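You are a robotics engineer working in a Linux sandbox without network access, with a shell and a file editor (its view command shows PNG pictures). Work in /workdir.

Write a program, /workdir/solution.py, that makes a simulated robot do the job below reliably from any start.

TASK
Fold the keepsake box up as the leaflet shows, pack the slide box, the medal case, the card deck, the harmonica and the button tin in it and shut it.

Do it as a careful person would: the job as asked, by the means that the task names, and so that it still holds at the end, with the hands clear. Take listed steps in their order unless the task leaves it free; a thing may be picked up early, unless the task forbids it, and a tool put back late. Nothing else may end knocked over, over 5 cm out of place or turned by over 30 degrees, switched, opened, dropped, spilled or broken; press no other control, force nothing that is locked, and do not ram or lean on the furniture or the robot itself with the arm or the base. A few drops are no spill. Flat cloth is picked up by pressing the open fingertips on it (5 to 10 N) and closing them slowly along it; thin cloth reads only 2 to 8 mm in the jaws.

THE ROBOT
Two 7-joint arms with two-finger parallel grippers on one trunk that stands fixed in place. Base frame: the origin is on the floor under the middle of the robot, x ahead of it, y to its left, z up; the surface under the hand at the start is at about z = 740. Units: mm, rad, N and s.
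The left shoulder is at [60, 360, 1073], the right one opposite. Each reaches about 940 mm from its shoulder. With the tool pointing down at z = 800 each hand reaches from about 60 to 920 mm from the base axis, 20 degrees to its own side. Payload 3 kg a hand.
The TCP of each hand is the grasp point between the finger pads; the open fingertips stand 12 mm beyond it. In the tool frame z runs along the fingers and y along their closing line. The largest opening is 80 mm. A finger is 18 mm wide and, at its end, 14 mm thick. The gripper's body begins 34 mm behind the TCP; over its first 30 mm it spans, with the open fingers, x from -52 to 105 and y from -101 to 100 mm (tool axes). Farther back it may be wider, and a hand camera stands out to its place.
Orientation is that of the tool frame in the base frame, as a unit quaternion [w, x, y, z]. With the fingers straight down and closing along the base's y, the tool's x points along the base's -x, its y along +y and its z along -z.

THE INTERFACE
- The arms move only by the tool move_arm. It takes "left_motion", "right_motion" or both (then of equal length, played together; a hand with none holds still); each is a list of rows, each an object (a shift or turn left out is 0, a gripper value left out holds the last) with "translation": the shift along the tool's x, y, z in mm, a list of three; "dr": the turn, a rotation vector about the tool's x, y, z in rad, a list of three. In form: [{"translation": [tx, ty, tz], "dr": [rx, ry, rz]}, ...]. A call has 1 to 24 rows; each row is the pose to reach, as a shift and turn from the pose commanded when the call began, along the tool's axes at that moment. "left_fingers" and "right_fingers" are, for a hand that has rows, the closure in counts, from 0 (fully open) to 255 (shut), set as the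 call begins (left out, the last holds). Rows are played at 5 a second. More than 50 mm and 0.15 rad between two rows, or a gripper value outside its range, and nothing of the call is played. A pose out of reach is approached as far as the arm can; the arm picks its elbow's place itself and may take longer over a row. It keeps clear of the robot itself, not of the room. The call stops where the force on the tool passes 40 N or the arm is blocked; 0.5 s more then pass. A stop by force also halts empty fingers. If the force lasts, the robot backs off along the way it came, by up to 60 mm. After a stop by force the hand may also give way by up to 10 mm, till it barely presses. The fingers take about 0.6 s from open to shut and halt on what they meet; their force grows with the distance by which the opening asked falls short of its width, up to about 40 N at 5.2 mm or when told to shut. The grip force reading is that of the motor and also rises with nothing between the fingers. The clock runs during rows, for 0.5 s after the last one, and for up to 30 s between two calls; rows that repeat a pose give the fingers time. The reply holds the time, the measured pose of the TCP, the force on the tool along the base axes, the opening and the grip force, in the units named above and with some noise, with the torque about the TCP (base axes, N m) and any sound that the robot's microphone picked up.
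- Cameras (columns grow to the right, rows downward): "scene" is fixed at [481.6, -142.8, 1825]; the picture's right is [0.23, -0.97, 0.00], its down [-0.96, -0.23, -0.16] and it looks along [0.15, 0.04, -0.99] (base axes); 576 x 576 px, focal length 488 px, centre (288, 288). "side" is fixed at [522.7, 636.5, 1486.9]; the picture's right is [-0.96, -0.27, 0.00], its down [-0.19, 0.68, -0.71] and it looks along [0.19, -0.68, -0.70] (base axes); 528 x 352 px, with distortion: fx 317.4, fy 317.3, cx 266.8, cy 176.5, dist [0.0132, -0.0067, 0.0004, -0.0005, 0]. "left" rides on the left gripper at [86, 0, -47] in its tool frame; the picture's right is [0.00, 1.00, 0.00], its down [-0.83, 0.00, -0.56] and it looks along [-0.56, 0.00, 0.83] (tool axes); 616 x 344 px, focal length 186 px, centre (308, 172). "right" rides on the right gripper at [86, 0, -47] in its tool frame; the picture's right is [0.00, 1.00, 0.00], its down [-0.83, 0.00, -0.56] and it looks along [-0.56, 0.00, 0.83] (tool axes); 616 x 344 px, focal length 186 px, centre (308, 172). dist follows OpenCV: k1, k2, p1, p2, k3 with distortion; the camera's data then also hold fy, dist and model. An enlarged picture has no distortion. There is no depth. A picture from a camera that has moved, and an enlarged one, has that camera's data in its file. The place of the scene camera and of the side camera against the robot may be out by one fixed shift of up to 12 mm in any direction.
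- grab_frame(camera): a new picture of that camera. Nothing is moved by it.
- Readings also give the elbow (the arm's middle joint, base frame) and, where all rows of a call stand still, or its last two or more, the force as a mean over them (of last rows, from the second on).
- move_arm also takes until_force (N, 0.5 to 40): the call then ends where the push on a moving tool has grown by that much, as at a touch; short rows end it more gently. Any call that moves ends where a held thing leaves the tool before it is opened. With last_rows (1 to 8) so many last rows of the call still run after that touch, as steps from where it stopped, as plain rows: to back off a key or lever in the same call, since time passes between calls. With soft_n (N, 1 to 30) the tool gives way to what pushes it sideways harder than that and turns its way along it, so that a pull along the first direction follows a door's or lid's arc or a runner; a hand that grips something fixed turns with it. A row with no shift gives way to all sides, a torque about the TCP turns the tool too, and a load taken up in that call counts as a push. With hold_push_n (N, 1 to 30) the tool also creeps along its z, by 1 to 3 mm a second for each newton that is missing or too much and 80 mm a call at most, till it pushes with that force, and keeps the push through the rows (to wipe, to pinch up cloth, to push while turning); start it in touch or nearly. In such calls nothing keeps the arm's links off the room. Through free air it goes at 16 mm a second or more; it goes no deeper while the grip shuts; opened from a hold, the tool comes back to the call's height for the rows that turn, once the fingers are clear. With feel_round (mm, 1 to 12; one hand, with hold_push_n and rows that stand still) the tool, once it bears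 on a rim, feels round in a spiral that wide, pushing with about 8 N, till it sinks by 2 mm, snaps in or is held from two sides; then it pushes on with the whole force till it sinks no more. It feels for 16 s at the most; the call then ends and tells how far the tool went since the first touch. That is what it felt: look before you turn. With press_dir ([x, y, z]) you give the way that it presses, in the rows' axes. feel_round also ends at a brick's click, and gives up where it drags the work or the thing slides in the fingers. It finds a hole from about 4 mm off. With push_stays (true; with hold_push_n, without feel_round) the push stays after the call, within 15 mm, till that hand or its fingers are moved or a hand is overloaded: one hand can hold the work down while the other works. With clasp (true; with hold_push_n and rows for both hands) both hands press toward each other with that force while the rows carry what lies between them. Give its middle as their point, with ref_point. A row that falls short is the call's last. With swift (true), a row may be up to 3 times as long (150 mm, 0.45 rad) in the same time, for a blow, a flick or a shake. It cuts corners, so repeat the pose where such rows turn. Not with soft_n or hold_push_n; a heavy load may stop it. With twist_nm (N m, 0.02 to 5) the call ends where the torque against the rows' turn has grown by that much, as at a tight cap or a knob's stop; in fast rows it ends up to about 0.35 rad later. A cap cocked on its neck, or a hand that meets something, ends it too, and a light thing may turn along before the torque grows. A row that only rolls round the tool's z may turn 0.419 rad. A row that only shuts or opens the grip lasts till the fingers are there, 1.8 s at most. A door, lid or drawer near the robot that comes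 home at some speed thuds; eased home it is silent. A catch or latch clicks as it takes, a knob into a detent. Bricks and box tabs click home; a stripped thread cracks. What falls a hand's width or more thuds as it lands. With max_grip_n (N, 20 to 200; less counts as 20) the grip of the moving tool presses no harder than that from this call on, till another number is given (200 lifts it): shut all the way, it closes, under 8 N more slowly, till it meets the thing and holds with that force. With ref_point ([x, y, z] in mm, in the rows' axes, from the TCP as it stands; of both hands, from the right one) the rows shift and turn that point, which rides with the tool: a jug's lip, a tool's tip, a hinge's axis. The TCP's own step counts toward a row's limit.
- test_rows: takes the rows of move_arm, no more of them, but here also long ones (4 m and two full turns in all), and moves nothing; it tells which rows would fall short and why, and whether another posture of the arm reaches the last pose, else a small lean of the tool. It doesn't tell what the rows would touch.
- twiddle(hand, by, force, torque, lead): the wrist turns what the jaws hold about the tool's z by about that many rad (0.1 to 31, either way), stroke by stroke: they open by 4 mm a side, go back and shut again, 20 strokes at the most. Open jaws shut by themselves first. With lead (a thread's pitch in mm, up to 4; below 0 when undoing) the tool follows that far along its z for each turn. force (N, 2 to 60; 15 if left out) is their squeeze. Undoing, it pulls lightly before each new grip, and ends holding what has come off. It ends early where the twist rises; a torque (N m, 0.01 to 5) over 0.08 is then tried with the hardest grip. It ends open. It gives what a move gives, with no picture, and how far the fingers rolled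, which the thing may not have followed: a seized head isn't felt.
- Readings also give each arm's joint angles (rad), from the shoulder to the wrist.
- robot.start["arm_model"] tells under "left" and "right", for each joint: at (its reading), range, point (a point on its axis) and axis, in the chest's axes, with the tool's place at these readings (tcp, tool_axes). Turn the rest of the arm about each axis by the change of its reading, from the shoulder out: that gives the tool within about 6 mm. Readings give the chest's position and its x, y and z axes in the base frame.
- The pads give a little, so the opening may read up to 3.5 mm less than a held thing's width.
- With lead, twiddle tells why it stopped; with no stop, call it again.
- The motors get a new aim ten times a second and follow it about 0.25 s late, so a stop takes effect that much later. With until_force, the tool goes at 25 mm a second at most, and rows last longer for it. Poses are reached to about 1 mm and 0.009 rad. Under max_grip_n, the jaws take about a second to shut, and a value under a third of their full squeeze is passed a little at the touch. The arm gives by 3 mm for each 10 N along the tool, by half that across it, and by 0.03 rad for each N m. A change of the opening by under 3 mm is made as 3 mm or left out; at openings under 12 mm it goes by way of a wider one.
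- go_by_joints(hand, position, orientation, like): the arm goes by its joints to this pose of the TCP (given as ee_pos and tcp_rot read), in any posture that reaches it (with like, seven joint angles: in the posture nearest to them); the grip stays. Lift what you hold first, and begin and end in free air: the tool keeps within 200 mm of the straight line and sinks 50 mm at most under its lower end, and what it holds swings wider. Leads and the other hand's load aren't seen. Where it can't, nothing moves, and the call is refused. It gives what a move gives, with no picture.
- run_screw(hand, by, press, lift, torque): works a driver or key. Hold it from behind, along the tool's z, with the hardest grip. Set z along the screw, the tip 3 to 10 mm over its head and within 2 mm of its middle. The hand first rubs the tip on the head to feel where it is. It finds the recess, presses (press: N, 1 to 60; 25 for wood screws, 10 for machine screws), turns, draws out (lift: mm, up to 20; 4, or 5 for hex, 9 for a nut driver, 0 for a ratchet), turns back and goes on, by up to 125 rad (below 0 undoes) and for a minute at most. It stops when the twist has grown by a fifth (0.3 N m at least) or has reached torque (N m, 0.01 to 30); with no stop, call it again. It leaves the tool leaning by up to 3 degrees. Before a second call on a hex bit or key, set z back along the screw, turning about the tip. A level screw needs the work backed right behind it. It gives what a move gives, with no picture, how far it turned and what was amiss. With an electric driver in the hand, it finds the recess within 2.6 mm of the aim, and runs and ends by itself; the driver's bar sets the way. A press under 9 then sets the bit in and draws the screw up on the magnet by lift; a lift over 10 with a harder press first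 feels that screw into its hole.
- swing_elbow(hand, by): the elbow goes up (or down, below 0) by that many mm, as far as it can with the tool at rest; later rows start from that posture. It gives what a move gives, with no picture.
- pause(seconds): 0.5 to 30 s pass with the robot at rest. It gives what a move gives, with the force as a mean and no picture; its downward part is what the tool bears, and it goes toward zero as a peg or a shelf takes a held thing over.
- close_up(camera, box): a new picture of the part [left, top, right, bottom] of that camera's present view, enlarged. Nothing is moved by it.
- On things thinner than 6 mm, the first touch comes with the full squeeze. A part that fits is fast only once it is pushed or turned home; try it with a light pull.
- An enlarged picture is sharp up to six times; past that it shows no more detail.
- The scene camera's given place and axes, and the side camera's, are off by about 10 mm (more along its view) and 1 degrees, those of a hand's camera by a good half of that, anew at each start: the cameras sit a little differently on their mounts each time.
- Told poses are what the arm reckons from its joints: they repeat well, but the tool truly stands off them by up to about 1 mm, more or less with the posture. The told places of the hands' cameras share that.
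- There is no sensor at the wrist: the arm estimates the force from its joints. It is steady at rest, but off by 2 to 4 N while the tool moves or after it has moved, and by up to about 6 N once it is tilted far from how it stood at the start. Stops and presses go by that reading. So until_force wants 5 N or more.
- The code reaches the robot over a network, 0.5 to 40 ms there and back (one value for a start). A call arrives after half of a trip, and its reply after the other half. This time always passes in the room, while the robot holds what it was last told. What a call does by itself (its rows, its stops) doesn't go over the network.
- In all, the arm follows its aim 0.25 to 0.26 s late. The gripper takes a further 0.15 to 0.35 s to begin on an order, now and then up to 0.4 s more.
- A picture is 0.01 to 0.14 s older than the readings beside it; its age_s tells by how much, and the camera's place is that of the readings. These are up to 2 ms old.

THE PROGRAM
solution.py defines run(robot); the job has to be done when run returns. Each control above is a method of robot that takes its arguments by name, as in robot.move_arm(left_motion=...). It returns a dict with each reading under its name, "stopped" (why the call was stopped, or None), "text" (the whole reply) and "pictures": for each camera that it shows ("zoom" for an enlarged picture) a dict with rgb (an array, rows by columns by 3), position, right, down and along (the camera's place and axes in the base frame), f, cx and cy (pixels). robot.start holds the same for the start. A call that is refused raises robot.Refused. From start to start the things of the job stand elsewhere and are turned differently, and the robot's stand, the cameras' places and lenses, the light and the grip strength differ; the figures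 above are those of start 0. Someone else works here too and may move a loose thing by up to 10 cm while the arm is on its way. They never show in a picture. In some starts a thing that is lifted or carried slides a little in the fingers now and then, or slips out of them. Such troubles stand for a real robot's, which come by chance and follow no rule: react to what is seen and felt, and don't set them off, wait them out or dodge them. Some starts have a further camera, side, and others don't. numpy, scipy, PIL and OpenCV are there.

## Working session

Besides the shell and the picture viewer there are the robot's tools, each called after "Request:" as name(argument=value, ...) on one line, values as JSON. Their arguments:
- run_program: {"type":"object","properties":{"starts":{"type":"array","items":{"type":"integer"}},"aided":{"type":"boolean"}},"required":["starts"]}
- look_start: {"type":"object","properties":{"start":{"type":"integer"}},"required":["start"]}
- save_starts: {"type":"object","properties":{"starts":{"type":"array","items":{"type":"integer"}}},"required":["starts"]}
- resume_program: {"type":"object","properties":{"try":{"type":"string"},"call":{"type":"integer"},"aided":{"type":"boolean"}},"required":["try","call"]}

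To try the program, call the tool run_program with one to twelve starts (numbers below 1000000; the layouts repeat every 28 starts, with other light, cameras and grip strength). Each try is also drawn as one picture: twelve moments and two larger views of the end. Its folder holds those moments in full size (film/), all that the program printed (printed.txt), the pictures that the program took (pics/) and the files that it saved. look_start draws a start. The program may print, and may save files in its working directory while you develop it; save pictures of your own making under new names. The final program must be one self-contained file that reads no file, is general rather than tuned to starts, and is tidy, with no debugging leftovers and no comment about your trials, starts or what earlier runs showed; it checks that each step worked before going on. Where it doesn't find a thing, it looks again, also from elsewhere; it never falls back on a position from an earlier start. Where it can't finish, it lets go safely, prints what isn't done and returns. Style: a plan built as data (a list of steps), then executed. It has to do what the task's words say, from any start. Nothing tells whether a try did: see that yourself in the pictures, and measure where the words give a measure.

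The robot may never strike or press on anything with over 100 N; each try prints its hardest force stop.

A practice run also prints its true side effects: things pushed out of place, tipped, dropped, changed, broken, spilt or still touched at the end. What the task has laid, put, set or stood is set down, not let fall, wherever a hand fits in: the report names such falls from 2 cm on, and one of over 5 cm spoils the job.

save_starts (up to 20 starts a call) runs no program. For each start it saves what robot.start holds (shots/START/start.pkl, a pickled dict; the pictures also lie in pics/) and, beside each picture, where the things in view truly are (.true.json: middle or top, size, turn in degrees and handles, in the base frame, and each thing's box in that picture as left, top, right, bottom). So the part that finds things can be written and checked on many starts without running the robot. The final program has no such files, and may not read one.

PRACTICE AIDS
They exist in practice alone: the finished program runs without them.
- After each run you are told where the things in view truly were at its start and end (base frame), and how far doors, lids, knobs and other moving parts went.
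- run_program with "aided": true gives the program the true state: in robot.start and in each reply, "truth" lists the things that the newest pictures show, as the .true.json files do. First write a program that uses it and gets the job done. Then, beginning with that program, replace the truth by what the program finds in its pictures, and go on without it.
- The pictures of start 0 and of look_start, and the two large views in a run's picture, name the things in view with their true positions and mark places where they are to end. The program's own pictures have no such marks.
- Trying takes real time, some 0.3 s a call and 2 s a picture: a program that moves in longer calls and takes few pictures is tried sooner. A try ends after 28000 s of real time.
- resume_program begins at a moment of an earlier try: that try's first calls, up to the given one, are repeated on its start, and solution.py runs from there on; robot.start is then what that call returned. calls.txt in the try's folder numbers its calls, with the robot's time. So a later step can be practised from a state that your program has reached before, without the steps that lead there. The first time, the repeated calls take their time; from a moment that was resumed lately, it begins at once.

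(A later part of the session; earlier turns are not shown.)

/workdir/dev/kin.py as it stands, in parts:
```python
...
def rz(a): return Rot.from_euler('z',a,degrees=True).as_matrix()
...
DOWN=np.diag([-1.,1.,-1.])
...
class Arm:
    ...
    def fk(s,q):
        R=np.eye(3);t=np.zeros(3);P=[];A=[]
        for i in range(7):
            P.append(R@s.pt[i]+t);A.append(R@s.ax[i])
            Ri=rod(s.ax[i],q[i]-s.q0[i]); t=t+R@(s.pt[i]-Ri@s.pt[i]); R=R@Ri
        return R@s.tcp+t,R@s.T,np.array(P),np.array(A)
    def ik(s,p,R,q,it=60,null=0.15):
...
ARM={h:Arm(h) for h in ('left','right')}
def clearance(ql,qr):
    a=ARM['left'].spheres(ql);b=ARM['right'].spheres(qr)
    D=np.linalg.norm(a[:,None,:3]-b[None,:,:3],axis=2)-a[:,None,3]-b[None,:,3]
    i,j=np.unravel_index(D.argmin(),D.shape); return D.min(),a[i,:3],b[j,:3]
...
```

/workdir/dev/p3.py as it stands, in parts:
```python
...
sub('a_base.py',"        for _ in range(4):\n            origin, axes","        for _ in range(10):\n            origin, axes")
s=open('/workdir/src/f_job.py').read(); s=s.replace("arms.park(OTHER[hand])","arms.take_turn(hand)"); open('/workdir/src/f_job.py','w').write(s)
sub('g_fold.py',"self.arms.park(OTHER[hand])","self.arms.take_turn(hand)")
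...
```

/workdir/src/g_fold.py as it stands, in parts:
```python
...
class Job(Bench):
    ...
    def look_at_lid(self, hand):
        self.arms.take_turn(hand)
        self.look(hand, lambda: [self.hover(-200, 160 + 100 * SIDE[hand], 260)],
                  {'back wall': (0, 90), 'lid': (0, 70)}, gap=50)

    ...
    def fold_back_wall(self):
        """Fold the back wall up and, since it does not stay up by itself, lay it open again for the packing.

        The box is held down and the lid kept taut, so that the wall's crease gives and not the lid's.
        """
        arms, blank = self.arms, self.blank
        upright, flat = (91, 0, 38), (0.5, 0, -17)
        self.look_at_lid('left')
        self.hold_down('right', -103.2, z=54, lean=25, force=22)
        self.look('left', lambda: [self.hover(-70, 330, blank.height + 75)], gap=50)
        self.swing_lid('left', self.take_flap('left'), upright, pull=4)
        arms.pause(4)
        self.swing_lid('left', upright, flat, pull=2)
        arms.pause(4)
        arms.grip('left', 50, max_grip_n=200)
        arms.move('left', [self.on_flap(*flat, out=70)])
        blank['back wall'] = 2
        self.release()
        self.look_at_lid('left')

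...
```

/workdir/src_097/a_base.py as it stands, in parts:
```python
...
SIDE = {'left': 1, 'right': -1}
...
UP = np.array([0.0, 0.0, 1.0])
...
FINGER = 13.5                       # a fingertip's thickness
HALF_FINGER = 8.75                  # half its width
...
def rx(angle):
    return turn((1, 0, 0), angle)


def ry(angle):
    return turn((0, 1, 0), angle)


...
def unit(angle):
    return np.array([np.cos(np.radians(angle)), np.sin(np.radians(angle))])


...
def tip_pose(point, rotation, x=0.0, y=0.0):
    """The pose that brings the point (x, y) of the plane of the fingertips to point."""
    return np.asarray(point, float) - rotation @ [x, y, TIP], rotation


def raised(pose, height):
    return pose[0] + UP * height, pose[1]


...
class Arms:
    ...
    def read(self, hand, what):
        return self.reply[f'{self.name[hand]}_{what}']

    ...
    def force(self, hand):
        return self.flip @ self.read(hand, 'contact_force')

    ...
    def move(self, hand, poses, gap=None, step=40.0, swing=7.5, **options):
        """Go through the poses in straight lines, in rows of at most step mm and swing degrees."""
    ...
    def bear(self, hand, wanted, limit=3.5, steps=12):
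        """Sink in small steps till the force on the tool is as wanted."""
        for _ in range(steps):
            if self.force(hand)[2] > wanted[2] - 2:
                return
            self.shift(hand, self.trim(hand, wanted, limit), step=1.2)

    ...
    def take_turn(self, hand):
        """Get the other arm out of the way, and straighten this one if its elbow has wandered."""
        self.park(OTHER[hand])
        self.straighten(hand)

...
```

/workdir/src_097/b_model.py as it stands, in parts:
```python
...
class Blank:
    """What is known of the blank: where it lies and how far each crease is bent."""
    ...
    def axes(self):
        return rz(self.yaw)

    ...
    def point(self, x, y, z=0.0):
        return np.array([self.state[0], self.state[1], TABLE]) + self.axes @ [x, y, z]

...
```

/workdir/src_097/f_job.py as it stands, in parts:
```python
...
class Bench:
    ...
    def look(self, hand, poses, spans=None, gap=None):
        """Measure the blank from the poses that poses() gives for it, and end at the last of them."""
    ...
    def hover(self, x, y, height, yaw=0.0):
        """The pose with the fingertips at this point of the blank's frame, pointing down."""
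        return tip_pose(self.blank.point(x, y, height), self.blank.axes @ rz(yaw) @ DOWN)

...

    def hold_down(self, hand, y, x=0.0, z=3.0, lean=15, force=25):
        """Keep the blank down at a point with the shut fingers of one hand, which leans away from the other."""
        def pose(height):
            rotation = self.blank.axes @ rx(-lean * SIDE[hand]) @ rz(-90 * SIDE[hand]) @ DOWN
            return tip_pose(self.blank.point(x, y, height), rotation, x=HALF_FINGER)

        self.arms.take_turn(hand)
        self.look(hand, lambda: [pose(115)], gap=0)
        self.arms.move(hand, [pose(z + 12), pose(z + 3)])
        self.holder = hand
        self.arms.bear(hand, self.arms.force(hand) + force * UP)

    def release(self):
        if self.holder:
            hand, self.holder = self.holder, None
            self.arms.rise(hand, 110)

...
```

```bash
cd /workdir; cat > dev/swingclr.py <<'E'
import sys; sys.path.insert(0,'/workdir/dev')
import kin,glob,numpy as np,itertools
G={}
exec(''.join(open(f).read() for f in sorted(glob.glob('/workdir/src/[a-z]_*.py'))),G); globals().update({k:v for k,v in G.items() if not k.startswith('__')})
def follow(h,q,p0,r0,poses):
    out=[]
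    for p,r in poses:
        spin=Rotation.from_matrix(r0.T@r).as_rotvec(); n=max(1,int(np.linalg.norm(p-p0)/40),int(np.degrees(np.linalg.norm(spin))/8))
        for u in np.arange(1,n+1)/n:
            q,e,m=kin.ARM[h].ik(p0+(p-p0)*u,r0@Rotation.from_rotvec(spin*u).as_matrix(),q,it=16)
        p0,r0=p,r; out.append((q,e,m.min()))
    return out
def park(h):
    s=-0.17*SIDE[h]; q=np.array([s,-0.68,0,2.98,0,0.85,s]); p=np.array([350.,410*SIDE[h],970]); q,e,m=kin.ARM[h].ik(p,DOWN,q); return q,p,DOWN
def trial(cx,cy,hx,hlean,hry,gx,gry,back,lean,hrz=90):
    b=Blank(); b.state[:3]=cx,cy,0
    R=ry(hry)@rx(hlean)@rz(hrz)@DOWN
    ps=[tip_pose(b.point(hx,-103.2,z),R,x=HALF_FINGER) for z in (115,54)]
    qr,er,mr=follow('right',*park('right'),ps)[-1]
    def on(back,lean):
        y,z=np.array([106.5,1.5])+(51.1+207.5)*unit(back)+30*unit(90+lean)
        return b.point(gx,y,z),rx(lean)@ry(gry)@DOWN
    L=follow('left',*park('left'),[on(back*u,-17+(lean+17)*u) for u in np.linspace(0,1,7)])
    c=[kin.clearance(q,qr) for q,e,m in L]
    i=int(np.argmin([x[0] for x in c]))
    return round(c[i][0]),i,(c[i][1]-b.point(0,0)).round(),(c[i][2]-b.point(0,0)).round(),'err',round(er,1),round(max(e for q,e,m in L),1),'marg',round(np.degrees(mr)),round(np.degrees(min(m for q,e,m in L))),'elb',kin.ARM['right'].fk(qr)[2][3].round(),kin.ARM['left'].fk(L[-1][0])[2][3].round()
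if __name__=='__main__':
  for cx in (600,655):
    for a in [(0,25,0,-30,-15,91,38),(0,33,0,-30,-15,91,38),(0,33,0,-30,-15,89,25),(0,33,0,-30,-15,89,15),(50,33,0,-50,-15,89,25),(0,45,0,-30,-15,89,30,-90),(0,45,0,-30,-15,89,38,-90),(0,40,0,-30,-15,89,30,0)]:
        print(cx,a,trial(cx,-30,*a))
E
python3 dev/swingclr.py
```

```text
600 (0, 25, 0, -30, -15, 91, 38) (-13, 6, array([-49., -20., 295.]), array([-35., -91., 301.]), 'err', np.float64(0.0), np.float64(0.0), 'marg', 56, 30, 'elb', array([ 245., -199., 1289.]), array([ 153.,  199., 1342.]))
600 (0, 33, 0, -30, -15, 91, 38) (8, 6, array([-97., -71., 482.]), array([-191., -137.,  439.]), 'err', np.float64(0.0), np.float64(0.0), 'marg', 56, 30, 'elb', array([ 245., -186., 1279.]), array([ 153.,  199., 1342.]))
600 (0, 33, 0, -30, -15, 89, 25) (42, 6, array([-49.,  -0., 321.]), array([ -18., -122.,  303.]), 'err', np.float64(0.0), np.float64(0.0), 'marg', 56, 30, 'elb', array([ 245., -186., 1279.]), array([ 158.,  255., 1367.]))
600 (0, 33, 0, -30, -15, 89, 15) (57, 6, array([-49.,  12., 340.]), array([ -18., -122.,  303.]), 'err', np.float64(0.0), np.float64(0.0), 'marg', 56, 30, 'elb', array([ 245., -186., 1279.]), array([ 154.,  284., 1376.]))
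600 (50, 33, 0, -50, -15, 89, 25) (46, 6, array([-117.,   -8.,  515.]), array([-199., -142.,  484.]), 'err', np.float64(0.0), np.float64(0.0), 'marg', 56, 26, 'elb', array([ 276., -201., 1260.]), array([ 152.,  269., 1373.]))
600 (0, 45, 0, -30, -15, 89, 30, -90) (91, 6, array([-97., -30., 504.]), array([-174., -215.,  464.]), 'err', np.float64(0.0), np.float64(0.0), 'marg', 56, 29, 'elb', array([ 289., -269., 1288.]), array([ 157.,  237., 1360.]))
600 (0, 45, 0, -30, -15, 89, 38, -90) (57, 6, array([-97., -62., 482.]), array([-157., -215.,  434.]), 'err', np.float64(0.0), np.float64(0.0), 'marg', 56, 30, 'elb', array([ 289., -269., 1288.]), array([ 150.,  202., 1344.]))
600 (0, 40, 0, -30, -15, 89, 30, 0) (63, 6, array([-97., -30., 504.]), array([-185., -179.,  467.]), 'err', np.float64(0.0), np.float64(0.0), 'marg', 58, 29, 'elb', array([ 274., -232., 1284.]), array([ 157.,  237., 1360.]))
655 (0, 25, 0, -30, -15, 91, 38) (-11, 6, array([-49., -20., 295.]), array([-44., -94., 299.]), 'err', np.float64(0.0), np.float64(0.0), 'marg', 59, 40, 'elb', array([ 278., -213., 1266.]), array([ 174.,  167., 1310.]))
655 (0, 33, 0, -30, -15, 91, 38) (11, 6, array([-192.,  -23.,  417.]), array([-206., -150.,  429.]), 'err', np.float64(0.0), np.float64(0.0), 'marg', 56, 40, 'elb', array([ 279., -203., 1257.]), array([ 174.,  167., 1310.]))
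655 (0, 33, 0, -30, -15, 89, 25) (42, 6, array([-49.,  -0., 321.]), array([ -28., -124.,  301.]), 'err', np.float64(0.0), np.float64(0.0), 'marg', 56, 40, 'elb', array([ 279., -203., 1257.]), array([ 177.,  217., 1342.]))
655 (0, 33, 0, -30, -15, 89, 15) (58, 6, array([-49.,  12., 340.]), array([ -28., -124.,  301.]), 'err', np.float64(0.0), np.float64(0.0), 'marg', 56, 41, 'elb', array([ 279., -203., 1257.]), array([ 178.,  249., 1356.]))
655 (50, 33, 0, -50, -15, 89, 25) (67, 6, array([-69.,  -0., 321.]), array([  13., -126.,  300.]), 'err', np.float64(0.0), np.float64(0.0), 'marg', 51, 36, 'elb', array([ 309., -220., 1232.]), array([ 169.,  230., 1352.]))
655 (0, 45, 0, -30, -15, 89, 30, -90) (101, 6, array([-49.,  -5., 311.]), array([ -10., -185.,  282.]), 'err', np.float64(0.0), np.float64(0.0), 'marg', 58, 40, 'elb', array([ 312., -270., 1260.]), array([ 176.,  199., 1333.]))
655 (0, 45, 0, -30, -15, 89, 38, -90) (72, 6, array([-97., -62., 482.]), array([-179., -218.,  420.]), 'err', np.float64(0.0), np.float64(0.0), 'marg', 58, 40, 'elb', array([ 312., -270., 1260.]), array([ 172.,  169., 1313.]))
655 (0, 40, 0, -30, -15, 89, 30, 0) (75, 6, array([-49.,  -5., 311.]), array([ -10., -159.,  293.]), 'err', np.float64(0.0), np.float64(0.0), 'marg', 57, 40, 'elb', array([ 302., -242., 1257.]), array([ 176.,  199., 1333.]))
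```

```bash
cd /workdir; for r in 097_start1 097_start3 097_start10; do echo == $r; awk '/STEP .* crease the back wall/,/STEP .* bring the lid/' runs/$r/log.txt | cut -c1-220 | head -40; done
```

```text
== 097_start1
#1077 1491s STEP 24 crease the back wall (real 1906)
#1082 1498s   measure ok [1.0, 0.7] 0.2s at 653 -33 -0.0 err -1.0 -3.3 -0.0 | FW=91/nan WT=92/nan IW=90/nan BW=-1/0 LID=2/-0 FL=54/58 NS=89/90 nfe=84/90 nbe=87/82 NW=95/94 FS=93/nan ffe=84/nan fbe=84/86 FWg=98/96
#1082 1498s  > hold_down right -42.5 -39.0 21.0
#1086 1504s   measure ok [0.94] 0.0s at 653 -30 -0.1 err -1.3 -0.1 -0.1 | FW=90/90 WT=92/91 IW=90/88 FL=54/nan NS=91/90 nfe=85/90 nbe=87/82 NW=95/nan FS=92/91 ffe=85/90 fbe=84/86 FWg=98/nan
#1092 1511s  < hold_down T 654 -30 0 FW=90 WT=91 IW=88 NS=90 nfe=90 nbe=82 FS=91 ffe=90
#1095 1514s   measure ok [0.98] 0.1s at 653 -33 0.1 err -0.9 -2.7 0.1 | FW=90/90 WT=92/91 IW=90/88 FL=55/nan NS=91/90 nfe=85/90 nbe=87/82 NW=95/94 FS=93/91 ffe=85/90 fbe=84/nan FWg=98/nan
#1109 1546s   measure ok [0.99, 0.62] 0.1s at 653 -32 -0.4 err -0.7 -2.8 -0.4 | FW=91/nan WT=92/nan IW=90/nan BW=21/25 LID=4/-1 FL=55/54 NS=89/89 nfe=84/90 nbe=87/88 NW=95/94 FS=93/nan ffe=85/nan fbe=84/86 FWg=97/96
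#1109 1546s STEP 25 draw the box along (real 2002)
#1109 1546s  > drag right 9.5 15
#1113 1552s   measure ok [0.97] 0.1s at 653 -30 -0.1 err -1.1 -0.6 -0.1 | FW=91/89 WT=92/91 IW=90/88 BW=21/nan LID=4/nan FL=55/nan NS=89/89 nfe=86/90 nbe=87/88 NW=95/nan FS=92/90 ffe=85/90 fbe=84/86 FWg=97/nan
#1122 1566s   measure ok [0.95] 0.0s at 657 -205 0.0 err -1.0 -0.4 0.0 | FW=91/89 WT=92/90 IW=90/89 BW=21/nan LID=4/nan FL=55/nan NS=89/89 nfe=85/90 nbe=87/88 NW=95/nan FS=92/90 ffe=85/90 fbe=83/86 FWg=97/nan
#1122 1566s  < drag T 658 -205 0 FW=89 WT=90 IW=89 NS=89 nfe=90 nbe=88 FS=90 ffe=90 fbe=86
#1122 1566s STEP 26 raise the back wall and the lid (real 2025)
#1125 1570s   measure ok [0.97] 0.1s at 657 -207 -0.1 err -1.3 -2.0 -0.1 | FW=91/89 WT=92/90 IW=90/89 BW=23/24 LID=0/-1 FL=54/nan NS=87/89 nfe=85/90 nbe=87/88 NW=95/94 FS=92/nan ffe=85/nan fbe=83/nan FWg=97/nan
#1131 1584s   elbow right [207.8, -433.9, 1354.9] -> [194.0, -386.1, 1369.8]
#1131 1584s   extra {'right hand out of reach, approached as far as the arm can': 'row 1'}
#1139 1599s   measure ok [0.94] 0.1s at 658 -213 -0.1 err -0.4 -1.7 -0.1 | FW=90/nan WT=91/90 IW=90/nan BW=85/87 LID=6/6 FL=47/47 NS=86/89 nfe=85/nan nbe=87/89 NW=95/94 FS=93/nan ffe=85/nan fbe=83/89 FWg=97/96
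#1139 1599s STEP 27 bring the lid down and tuck its flap in (real 2096)
== 097_start3
#1215 1588s STEP 24 crease the back wall (real 2020)
#1220 1595s   measure ok [0.99, 0.63] 0.2s at 652 -32 -0.5 err 0.8 -2.1 -0.5 | FW=91/nan WT=92/nan IW=90/nan BW=1/0 LID=-2/-0 FL=53/56 NS=89/92 nfe=84/90 nbe=87/85 NW=95/95 FS=92/nan ffe=84/nan fbe=85/86 FWg=99/96
#1220 1595s  > hold_down right -44.2 -40.2 21.0
#1224 1601s   measure ok [0.97] 0.0s at 652 -30 -0.2 err 1.2 -0.0 -0.2 | FW=89/90 WT=92/91 IW=90/89 FL=53/nan NS=92/92 nfe=85/90 nbe=87/85 NW=95/nan FS=92/90 ffe=85/90 fbe=85/86 FWg=98/nan
#1230 1608s  < hold_down T 651 -30 0 FW=90 WT=91 IW=89 NS=92 nfe=90 nbe=85 FS=90 ffe=90
#1233 1611s   measure ok [1.0] 0.1s at 652 -31 -0.3 err 1.5 -1.4 -0.3 | FW=89/90 WT=92/91 IW=90/89 FL=54/56 NS=92/92 nfe=85/90 nbe=87/nan NW=95/95 FS=92/90 ffe=85/90 fbe=85/nan FWg=98/nan
#1247 1643s   measure ok [0.99, 0.7] 0.2s at 652 -31 -0.5 err 0.8 -1.6 -0.5 | FW=91/nan WT=92/nan IW=90/nan BW=21/24 LID=2/-1 FL=54/54 NS=89/91 nfe=85/90 nbe=87/86 NW=95/95 FS=93/nan ffe=85/nan fbe=85/87 FWg=97/96
#1247 1643s STEP 25 draw the box along (real 2125)
#1247 1643s  > drag right 9.5 15
#1251 1649s   measure ok [0.9] 0.0s at 652 -30 -0.4 err 1.3 -0.9 -0.4 | FW=91/89 WT=92/91 IW=90/89 BW=21/nan LID=3/nan FL=54/nan NS=90/91 nfe=87/90 nbe=87/86 NW=95/nan FS=92/90 ffe=87/90 fbe=84/87 FWg=97/nan
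#1260 1663s   measure ok [0.8, 0.8, 0.8] 0.2s at 619 -206 -0.5 err 0.9 -1.4 -0.5 | FW=91/89 WT=93/90 IW=90/89 BW=21/nan LID=2/nan FL=54/nan NS=90/91 nfe=87/90 nbe=87/86 NW=95/nan FS=91/90 ffe=87/90 fbe=84/87 FWg=97/nan
#1260 1663s  < drag T 618 -205 0 FW=89 WT=90 IW=89 NS=91 nfe=90 nbe=86 FS=90 ffe=90 fbe=87
#1260 1663s STEP 26 raise the back wall and the lid (real 2150)
#1263 1666s   measure ok [0.99] 0.1s at 619 -208 -0.2 err 1.1 -2.7 -0.2 | FW=92/89 WT=92/90 IW=90/89 BW=21/24 LID=2/-1 FL=53/nan NS=89/91 nfe=87/90 nbe=87/86 NW=95/95 FS=93/nan ffe=87/nan fbe=83/nan FWg=97/nan
#1268 1680s   STOP move_arm stopped in row 10 (right hand): the arm was blocked (forearm on something outside); the command | T 618 -207 0 tilt1 WT=90 BW=87 LID=8 FL=44 NS=90 nbe=89 NW=95 fbe=89 FWg=96
#1268 1680s   extra {'the right forearm leant on something, up to 33 N': ''}
#1268 1680s  > let_go
#1269 1683s   extra {'the right forearm leant on something, up to 7 N': ''}
#1270 1685s   extra {'the right forearm leant on something, up to 5 N': ''}
#1271 1689s   extra {'the right forearm leant on something, up to 10 N': ''}
#1271 1689s  < let_go T 618 -210 0 FW=89 WT=90 IW=89 FL=53 NS=90 nfe=90 nbe=86 NW=95 ffe=90
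#1274 1692s   measure ok [0.97] 0.1s at 619 -212 -0.3 err 0.8 -2.5 -0.3 | FW=91/89 WT=92/90 IW=90/89 BW=15/18 LID=1/-3 FL=53/nan NS=88/90 nfe=86/90 nbe=87/86 NW=95/95 FS=93/nan ffe=87/nan fbe=83/nan FWg=97/nan
#1279 1707s   STOP move_arm stopped in row 10 (right hand): the arm was blocked (forearm on something outside); the command | T 618 -208 0 tilt2 WT=90 BW=88 LID=7 FL=42 NS=90 nbe=90 NW=95 fbe=90 FWg=96
#1279 1707s   extra {'the right forearm leant on something, up to 46 N': ''}
#1279 1707s  > let_go
#1281 1711s   extra {'the right forearm leant on something, up to 6 N': ''}
#1282 1714s  < let_go T 618 -213 0 FW=89 WT=90 IW=89 FL=50 NS=90 nfe=90 nbe=86 NW=95 ffe=90
#1285 1718s   measure ok [0.97] 0.1s at 619 -215 -0.0 err 0.8 -2.3 -0.0 | FW=91/89 WT=92/90 IW=90/89 BW=16/19 LID=1/-3 FL=53/nan NS=87/90 nfe=86/90 nbe=87/86 NW=95/95 FS=93/nan ffe=87/nan fbe=83/nan FWg=97/nan
#1291 1736s   elbow right [185.9, -469.0, 1353.8] -> [165.9, -397.1, 1380.1]
#1291 1736s   extra {'right hand out of reach, approached as far as the arm can': 'row 1'}
#1299 1751s   measure ok [0.87, 0.87, 0.87] 0.2s at 619 -220 0.1 err 0.7 -5.3 0.1 | FW=93/nan WT=92/nan IW=90/nan BW=87/89 LID=8/6 FL=46/45 NS=86/90 nfe=88/nan nbe=87/90 NW=95/95 FS=92/90 ffe=88/nan fbe=83/90 FWg=97/96
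#1299 1751s STEP 27 bring the lid down and tuck its flap in (real 2342)
== 097_start10
#1088 1476s STEP 24 crease the back wall (real 1845)
#1093 1482s   measure ok [0.99] 0.1s at 598 -28 0.6 err 1.6 -1.4 0.6 | FW=90/nan WT=92/nan IW=90/nan FL=54/56 NS=88/91 nfe=83/90 nbe=87/84 NW=95/96 FS=92/nan ffe=84/nan fbe=85/86 FWg=99/97
#1093 1482s  > hold_down right -44.1 -41.0 21.0
#1097 1488s   measure ok [0.96] 0.0s at 597 -27 0.5 err 1.5 0.1 0.5 | FW=90/89 WT=92/91 IW=90/88 FL=54/nan NS=90/91 nfe=84/90 nbe=87/84 NW=95/nan FS=92/90 ffe=86/90 fbe=84/86 FWg=99/nan
#1103 1494s  < hold_down T 596 -27 0 FW=89 WT=91 IW=88 NS=91 nfe=90 nbe=84 FS=90 ffe=90
#1106 1497s   measure ok [1.0] 0.0s at 598 -27 0.7 err 1.9 -0.2 0.7 | FW=90/89 WT=92/91 IW=90/88 FL=55/56 NS=90/91 nfe=84/90 nbe=87/nan NW=95/96 FS=92/90 ffe=86/90 fbe=84/nan FWg=98/nan
#1120 1528s   measure ok [1.0] 0.1s at 598 -27 0.3 err 0.9 -1.6 0.3 | FW=90/nan WT=92/nan IW=90/nan BW=22/24 LID=1/-1 FL=54/54 NS=88/90 nfe=83/90 nbe=87/87 NW=95/96 FS=92/nan ffe=86/nan fbe=84/87 FWg=97/97
#1120 1528s STEP 25 draw the box along (real 1936)
#1120 1528s  > drag right 9.5 15
#1124 1534s   measure ok [0.97] 0.0s at 597 -25 0.3 err 0.4 -0.2 0.3 | FW=89/89 WT=92/91 IW=90/88 BW=22/nan LID=2/nan FL=54/nan NS=88/90 nfe=85/90 nbe=87/87 NW=95/nan FS=92/90 ffe=85/90 fbe=84/87 FWg=97/nan
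#1133 1548s   measure ok [0.96] 0.0s at 619 -205 -0.1 err 0.3 -0.6 -0.1 | FW=90/89 WT=92/90 IW=90/89 BW=22/nan LID=2/nan FL=54/nan NS=88/90 nfe=85/90 nbe=87/87 NW=95/nan FS=92/90 ffe=84/90 fbe=84/87 FWg=97/nan
#1133 1548s  < drag T 619 -204 0 FW=89 WT=90 IW=89 NS=90 nfe=90 nbe=87 FS=90 ffe=90 fbe=87
#1133 1548s STEP 26 raise the back wall and the lid (real 1958)
#1136 1552s   measure ok [0.97] 0.1s at 620 -206 0.1 err 1.2 -2.1 0.1 | FW=90/89 WT=92/90 IW=90/89 BW=21/24 LID=2/-1 FL=53/nan NS=87/90 nfe=85/90 nbe=87/87 NW=96/96 FS=92/nan ffe=84/nan fbe=85/nan FWg=97/nan
#1142 1567s   elbow right [201.8, -501.9, 1330.1] -> [169.9, -398.0, 1378.1]
#1142 1567s   extra {'right hand out of reach, approached as far as the arm can': 'row 1'}
#1150 1583s   measure ok [0.93] 0.1s at 621 -209 0.0 err 1.9 -1.8 0.0 | FW=90/nan WT=92/nan IW=90/nan BW=86/89 LID=7/6 FL=47/45 NS=87/90 nfe=85/nan nbe=87/90 NW=96/96 FS=93/90 ffe=84/nan fbe=85/90 FWg=97/97
#1150 1583s STEP 27 bring the lid down and tuck its flap in (real 2031)
```

```bash
cd /workdir; cat > tmp/t.py <<'E'
import sys; sys.path.insert(0,'/workdir/dev')
from swingclr import *
for cx in (600,655):
    for a in [(0,42,0,-30,-15,90,30),(0,42,0,-30,-15,90,33),(0,40,0,-30,-15,90,28),(0,40,0,-30,0,90,28),(30,40,0,-30,-15,90,28),(-30,40,0,-30,-15,90,28)]:
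        print(cx,a,trial(cx,-30,*a))
E
python3 tmp/t.py; cat dev/trace.py
```

```text
600 (0, 42, 0, -30, -15, 90, 30) (120, 6, array([-49., -10., 311.]), array([ -98., -202.,  259.]), 'err', np.float64(0.0), np.float64(0.0), 'marg', 29, 29, 'elb', array([ 316., -519., 1198.]), array([ 158.,  235., 1359.]))
600 (0, 42, 0, -30, -15, 90, 33) (116, 6, array([-49., -12., 305.]), array([ -98., -202.,  259.]), 'err', np.float64(0.0), np.float64(0.0), 'marg', 29, 29, 'elb', array([ 316., -519., 1198.]), array([ 156.,  223., 1353.]))
600 (0, 40, 0, -30, -15, 90, 28) (122, 6, array([-49.,  -8., 315.]), array([-101., -200.,  258.]), 'err', np.float64(0.0), np.float64(0.0), 'marg', 28, 29, 'elb', array([ 317., -516., 1201.]), array([ 158.,  243., 1361.]))
600 (0, 40, 0, -30, 0, 90, 28) (127, 6, array([-30.,  -9., 318.]), array([-101., -200.,  258.]), 'err', np.float64(0.0), np.float64(0.0), 'marg', 28, 39, 'elb', array([ 317., -516., 1201.]), array([ 201.,  242., 1343.]))
600 (30, 40, 0, -30, -15, 90, 28) (126, 6, array([-49.,  -8., 315.]), array([ -75., -207.,  252.]), 'err', np.float64(0.0), np.float64(0.0), 'marg', 29, 29, 'elb', array([ 325., -522., 1174.]), array([ 158.,  243., 1361.]))
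600 (-30, 40, 0, -30, -15, 90, 28) (123, 6, array([-49.,  -8., 315.]), array([-127., -193.,  264.]), 'err', np.float64(0.0), np.float64(0.0), 'marg', 29, 29, 'elb', array([ 309., -510., 1223.]), array([ 158.,  243., 1361.]))
655 (0, 42, 0, -30, -15, 90, 30) (136, 6, array([-49., -10., 311.]), array([-105., -214.,  249.]), 'err', np.float64(0.0), np.float64(0.0), 'marg', 29, 40, 'elb', array([ 330., -527., 1148.]), array([ 177.,  197., 1331.]))
655 (0, 42, 0, -30, -15, 90, 33) (132, 6, array([-49., -12., 305.]), array([-105., -214.,  249.]), 'err', np.float64(0.0), np.float64(0.0), 'marg', 29, 40, 'elb', array([ 330., -527., 1148.]), array([ 175.,  186., 1324.]))
655 (0, 40, 0, -30, -15, 90, 28) (53, 6, array([-192.,   13.,  438.]), array([-222., -154.,  449.]), 'err', np.float64(0.0), np.float64(0.0), 'marg', 54, 40, 'elb', array([ 284., -202., 1251.]), array([ 177.,  205., 1335.]))
655 (0, 40, 0, -30, 0, 90, 28) (53, 6, array([-142.,   -5.,  469.]), array([-222., -154.,  449.]), 'err', np.float64(0.0), np.float64(0.0), 'marg', 54, 51, 'elb', array([ 284., -202., 1251.]), array([ 233.,  222., 1314.]))
655 (30, 40, 0, -30, -15, 90, 28) (57, 6, array([-192.,   13.,  438.]), array([-203., -161.,  440.]), 'err', np.float64(0.0), np.float64(0.0), 'marg', 51, 40, 'elb', array([ 301., -211., 1235.]), array([ 177.,  205., 1335.]))
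655 (-30, 40, 0, -30, -15, 90, 28) (140, 6, array([-49.,  -8., 315.]), array([-135., -206.,  253.]), 'err', np.float64(0.0), np.float64(0.0), 'marg', 29, 40, 'elb', array([ 324., -521., 1179.]), array([ 177.,  205., 1335.]))
def TRACE(g):
    return [(g['Pinch'], 'climb sweep'), (g['Bench'], 'hold_down seek look_again slide take lower put_down spare_place is_centred drag'), (g['Job'], 'press_over seat_tabs let_go')]
```

```bash
cd /workdir; cat > tmp/t.py <<'E'
import sys,pickle; sys.path.insert(0,'/workdir/dev')
from swingclr import *
def records(d):
    out=[]
    with open(d+'/rec.pkl','rb') as f:
        while True:
            try: out.append(pickle.load(f))
            except EOFError: return out
for d in sorted(glob.glob('/workdir/runs/097_*')):
    if d.endswith('40'): continue
    R=records(d)
    n0=[r['n'] for r in R if r['kind']=='step' and r['title'].startswith('roll')][0]
    ms=[r for r in R if r['kind']=='move' and r['n']>n0 and r['hand']=='right'][:8]
    m=[r for r in ms if abs(r['gap']-45)<2][4]
    q=np.array(m['q']['right'])
    n1=[r['n'] for r in R if r['kind']=='step' and r['title'].startswith('crease the back')][0]
    n2=[r['n'] for r in R if r['kind']=='step' and r['title'].startswith('draw the box along')][0]
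    ml=max([r for r in R if r['kind']=='move' and n1<r['n']<n2 and r['hand']=='left' and 1<r['gap']<7],key=lambda r:r['pos'][2])
    st=[r for r in R if r['kind']=='step' and r['title'].startswith('crease the back')][0]['blank']
    b=Blank(); b.state[:3]=st[:3]
    out=[]
    for lean in (36,40):
        Rr=b.axes@rx(lean)@DOWN
        qr,e,_=kin.ARM['right'].ik(*tip_pose(b.point(0,-103.2,54),Rr,y=-FINGER),q,null=0)
        for ll in (25,30):
            y,z=np.array([106.5,1.5])+(51.1+207.5)*unit(90)+30*unit(90+ll)
            ql,e2,_=kin.ARM['left'].ik(b.point(-30,y,z),b.axes@rx(ll)@ry(-15)@DOWN,np.array(ml['q']['left']),null=0)
            out.append(round(kin.clearance(ql,qr)[0]))
    print(d[-8:],np.round(m['pos']),'elbow',kin.ARM['right'].fk(q)[2][3].round(),'left elbow',kin.ARM['left'].fk(np.array(ml['q']['left']))[2][3].round(),out)
E
python3 tmp/t.py
```

```text
7_start0 [ 639. -151.  798.] elbow [ 313. -334. 1278.] left elbow [ 186.  288. 1366.] [49, 43, 64, 58]
7_start1 [ 687. -142.  797.] elbow [ 333. -331. 1250.] left elbow [ 189.  285. 1363.] [49, 43, 64, 58]
_start10 [ 589. -147.  798.] elbow [ 290. -318. 1301.] left elbow [ 151.  307. 1382.] [46, 40, 63, 57]
_start11 [ 645. -140.  798.] elbow [ 315. -323. 1274.] left elbow [ 187.  289. 1366.] [49, 43, 64, 58]
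_start13 [ 643. -146.  797.] elbow [ 315. -332. 1275.] left elbow [ 193.  285. 1362.] [49, 43, 64, 58]
7_start3 [ 643. -150.  798.] elbow [ 316. -337. 1275.] left elbow [ 190.  288. 1364.] [49, 43, 64, 58]
_start32 [ 589. -143.  798.] elbow [ 289. -313. 1301.] left elbow [ 154.  307. 1381.] [46, 40, 63, 57]
_start33 [ 588. -145.  797.] elbow [ 291. -319. 1301.] left elbow [ 156.  308. 1381.] [46, 40, 63, 57]
_start34 [ 604. -144.  798.] elbow [ 298. -323. 1293.] left elbow [ 148.  310. 1383.] [46, 40, 63, 57]
_start36 [ 645. -140.  798.] elbow [ 317. -332. 1273.] left elbow [ 187.  287. 1365.] [49, 43, 64, 58]
7_start9 [ 647. -141.  797.] elbow [ 317. -330. 1272.] left elbow [ 191.  287. 1363.] [49, 43, 64, 58]
```

```bash
cd /workdir; cat dev/ed.py; python3 - <<'E'
import re
p='/workdir/src/f_job.py'; s=open(p).read()
a=s.index("    def hold_down(self"); b=s.index("    def release(self")
s=s[:a]+'''    def hold_down(self, hand, y):
        """Keep the blank down with the shut fingers of one hand, which leans away from the other."""
        def pose(height):
            rotation = self.blank.axes @ rx(-15 * SIDE[hand]) @ rz(-90 * SIDE[hand]) @ DOWN
            return tip_pose(self.blank.point(0, y, height), rotation, x=HALF_FINGER)

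        self.arms.take_turn(hand)
        self.look(hand, lambda: [pose(115)], gap=0)
        self.press_on(hand, pose(3))

    def press_on(self, hand, pose):
        self.arms.move(hand, [raised(pose, 12), raised(pose, 3)])
        self.holder = hand
        self.arms.bear(hand, self.arms.force(hand) + 25 * UP)

'''+s[b:]
open(p,'w').write(s)
p='/workdir/src/g_fold.py'; s=open(p).read()
s=s.replace('''        upright, flat = (91, 0, 38), (0.5, 0, -17)
        self.look_at_lid('left')
        self.hold_down('right', -103.2, z=54, lean=25, force=22)
''','''        upright, flat = (90, 0, 28), (0.5, 0, -15)
        self.look_at_lid('left')
        arms.take_turn('right')
        self.look('right', lambda: [self.hover(0, -103.2, 120)], gap=0)
        self.press_on('right', tip_pose(blank.point(0, -103.2, 54), blank.axes @ rx(40) @ DOWN, y=-FINGER))
''')
open(p,'w').write(s)
E
python3 dev/mock.py 1:545 2:450 3:500 | grep -E "edge|back wall|pack"; python3 dev/mk.py resume=097_start3:19 "from=fold the back wall up and open it again"
```

```text
def sub(f,old,new,count=1):
    p='/workdir/src/'+f if '/' not in f else f
    s=open(p).read()
    assert s.count(old)>=1, ('missing',f,old[:70])
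    assert count!=1 or s.count(old)==1, ('ambiguous',f,old[:70])
    open(p,'w').write(s.replace(old,new))
def between(f,start,end,new):
    p='/workdir/src/'+f if '/' not in f else f
    s=open(p).read(); a=s.index(start); b=s.index(end,a+1) if end else len(s)
    open(p,'w').write(s[:a]+new+s[b:])
1 edge 545.0 time 1258
2 edge 450.0 time 1232
3 edge 500.0 time 1250
resume 097_start3 call 1085 pack the medal case
```

Request:
resume_program(try="097_start3", call=1085, aided=true)

```text
start 3: the program ran to its end; ended at 1765 s after 241 calls; force stops 3, the hardest at 44 N; side effects: none; picture: runs/098_start3/film.png
truly, at the start (base frame, mm): keepsake box middle [671.0, 14.0, 741.0], turned -13.0 degrees; slide box middle [556.0, 502.0, 750.0], turned 146.0 degrees; keepsake box inside top [671.0, 16.0, 743.0], turned -13.0 degrees; medal case middle [727.0, 562.0, 750.0], turned -13.0 degrees; card deck middle [598.0, -293.0, 749.0], turned -10.0 degrees; harmonica middle [734.0, -314.0, 749.0], turned 112.0 degrees; button tin middle [853.0, -152.0, 750.0], turned -177.0 degrees; keepsake box left front ear middle [518.0, -87.0, 741.0], turned to -0.0 degrees (shut 90.0, open 0.0); keepsake box inner wall middle [629.0, -171.0, 741.0], turned to 0.0 degrees (shut 90.0, open 0.0); keepsake box wall top middle [635.0, -143.0, 741.0], turned to -0.0 degrees (shut 90.0, open 0.0); keepsake box front wall middle [642.0, -115.0, 741.0], turned to -0.0 degrees (shut 90.0, open 0.0); keepsake box left lid wing middle [615.0, 296.0, 741.0], turned to 0.0 degrees (shut 90.0, open 0.0); keepsake box left side middle [547.0, 42.0, 741.0], turned to 0.0 degrees (shut 90.0, open 0.0); keepsake box lid middle [728.0, 267.0, 741.0], turned to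 0.0 degrees (shut 90.0, open 0.0); keepsake box left back ear middle [576.0, 171.0, 741.0], turned to 0.0 degrees (shut 90.0, open 0.0); keepsake box lid flap middle [755.0, 387.0, 741.0], turned to 0.0 degrees (shut 90.0, open 0.0)
truly, at the end (base frame, mm): keepsake box middle [619.0, -224.0, 741.0], turned 0.0 degrees; slide box middle [659.0, -260.0, 753.0], turned 90.0 degrees; keepsake box inside top [619.0, -222.0, 743.0], turned 0.0 degrees; medal case middle [663.0, -177.0, 753.0], turned -90.0 degrees; card deck middle [581.0, -257.0, 752.0], turned 0.0 degrees; harmonica middle [588.0, -154.0, 752.0], turned -180.0 degrees; button tin middle [580.0, -199.0, 753.0], turned -86.0 degrees; keepsake box left front ear middle [547.0, -328.0, 767.0], turned to 89.6 degrees (shut 90.0, open 0.0); keepsake box left side middle [517.0, -225.0, 767.0], turned to 89.7 degrees (shut 90.0, open 0.0); keepsake box left lid wing middle [523.0, -221.0, 771.0], turned to 94.2 degrees (shut 90.0, open 0.0); keepsake box wall top middle [620.0, -327.0, 793.0], turned to 89.9 degrees (shut 90.0, open 0.0); keepsake box front wall middle [620.0, -331.0, 767.0], turned to 89.4 degrees (shut 90.0, open 0.0); keepsake box inner wall middle [620.0, -323.0, 767.0], turned to 89.3 degrees (shut 90.0, open 0.0); keepsake box lid flap middle [620.0, -319.0, 769.0], turned to 86.8 degrees (shut 90.0, open 0.0); keepsake box lid middle [619.0, -217.0, 791.0], turned to 93.0 degrees (shut 90.0, open 0.0); keepsake box left back ear middle [545.0, -121.0, 767.0], turned to 89.4 degrees (shut 90.0, open 0.0)
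truly, parts that move: keepsake box left front ear turns from 90 (shut) to 0 (open) degrees: -0 at the start, -76.3 to 142 on the way, 89.6 at the end; keepsake box inner wall turns from 90 (shut) to 0 (open) degrees: 0 at the start, -6.1 to 102.8 on the way, 89.3 at the end; keepsake box wall top turns from 90 (shut) to 0 (open) degrees: -0 at the start, -0.2 to 103.7 on the way, 89.9 at the end; keepsake box front wall turns from 90 (shut) to 0 (open) degrees: -0 at the start, -0.1 to 90.5 on the way, 89.4 at the end; keepsake box left lid wing turns from 90 (shut) to 0 (open) degrees: 0 at the start, 0 to 162 on the way, 94.2 at the end; keepsake box left side turns from 90 (shut) to 0 (open) degrees: 0 at the start, 0 to 161.7 on the way, 89.7 at the end; keepsake box lid turns from 90 (shut) to 0 (open) degrees: 0 at the start, -0.1 to 93 on the way, 93 at the end; keepsake box left back ear turns from 90 (shut) to 0 (open) degrees: 0 at the start, -76.8 to 149.1 on the way, 89.4 at the end
DONE call 1326 t 1765 real 540
```

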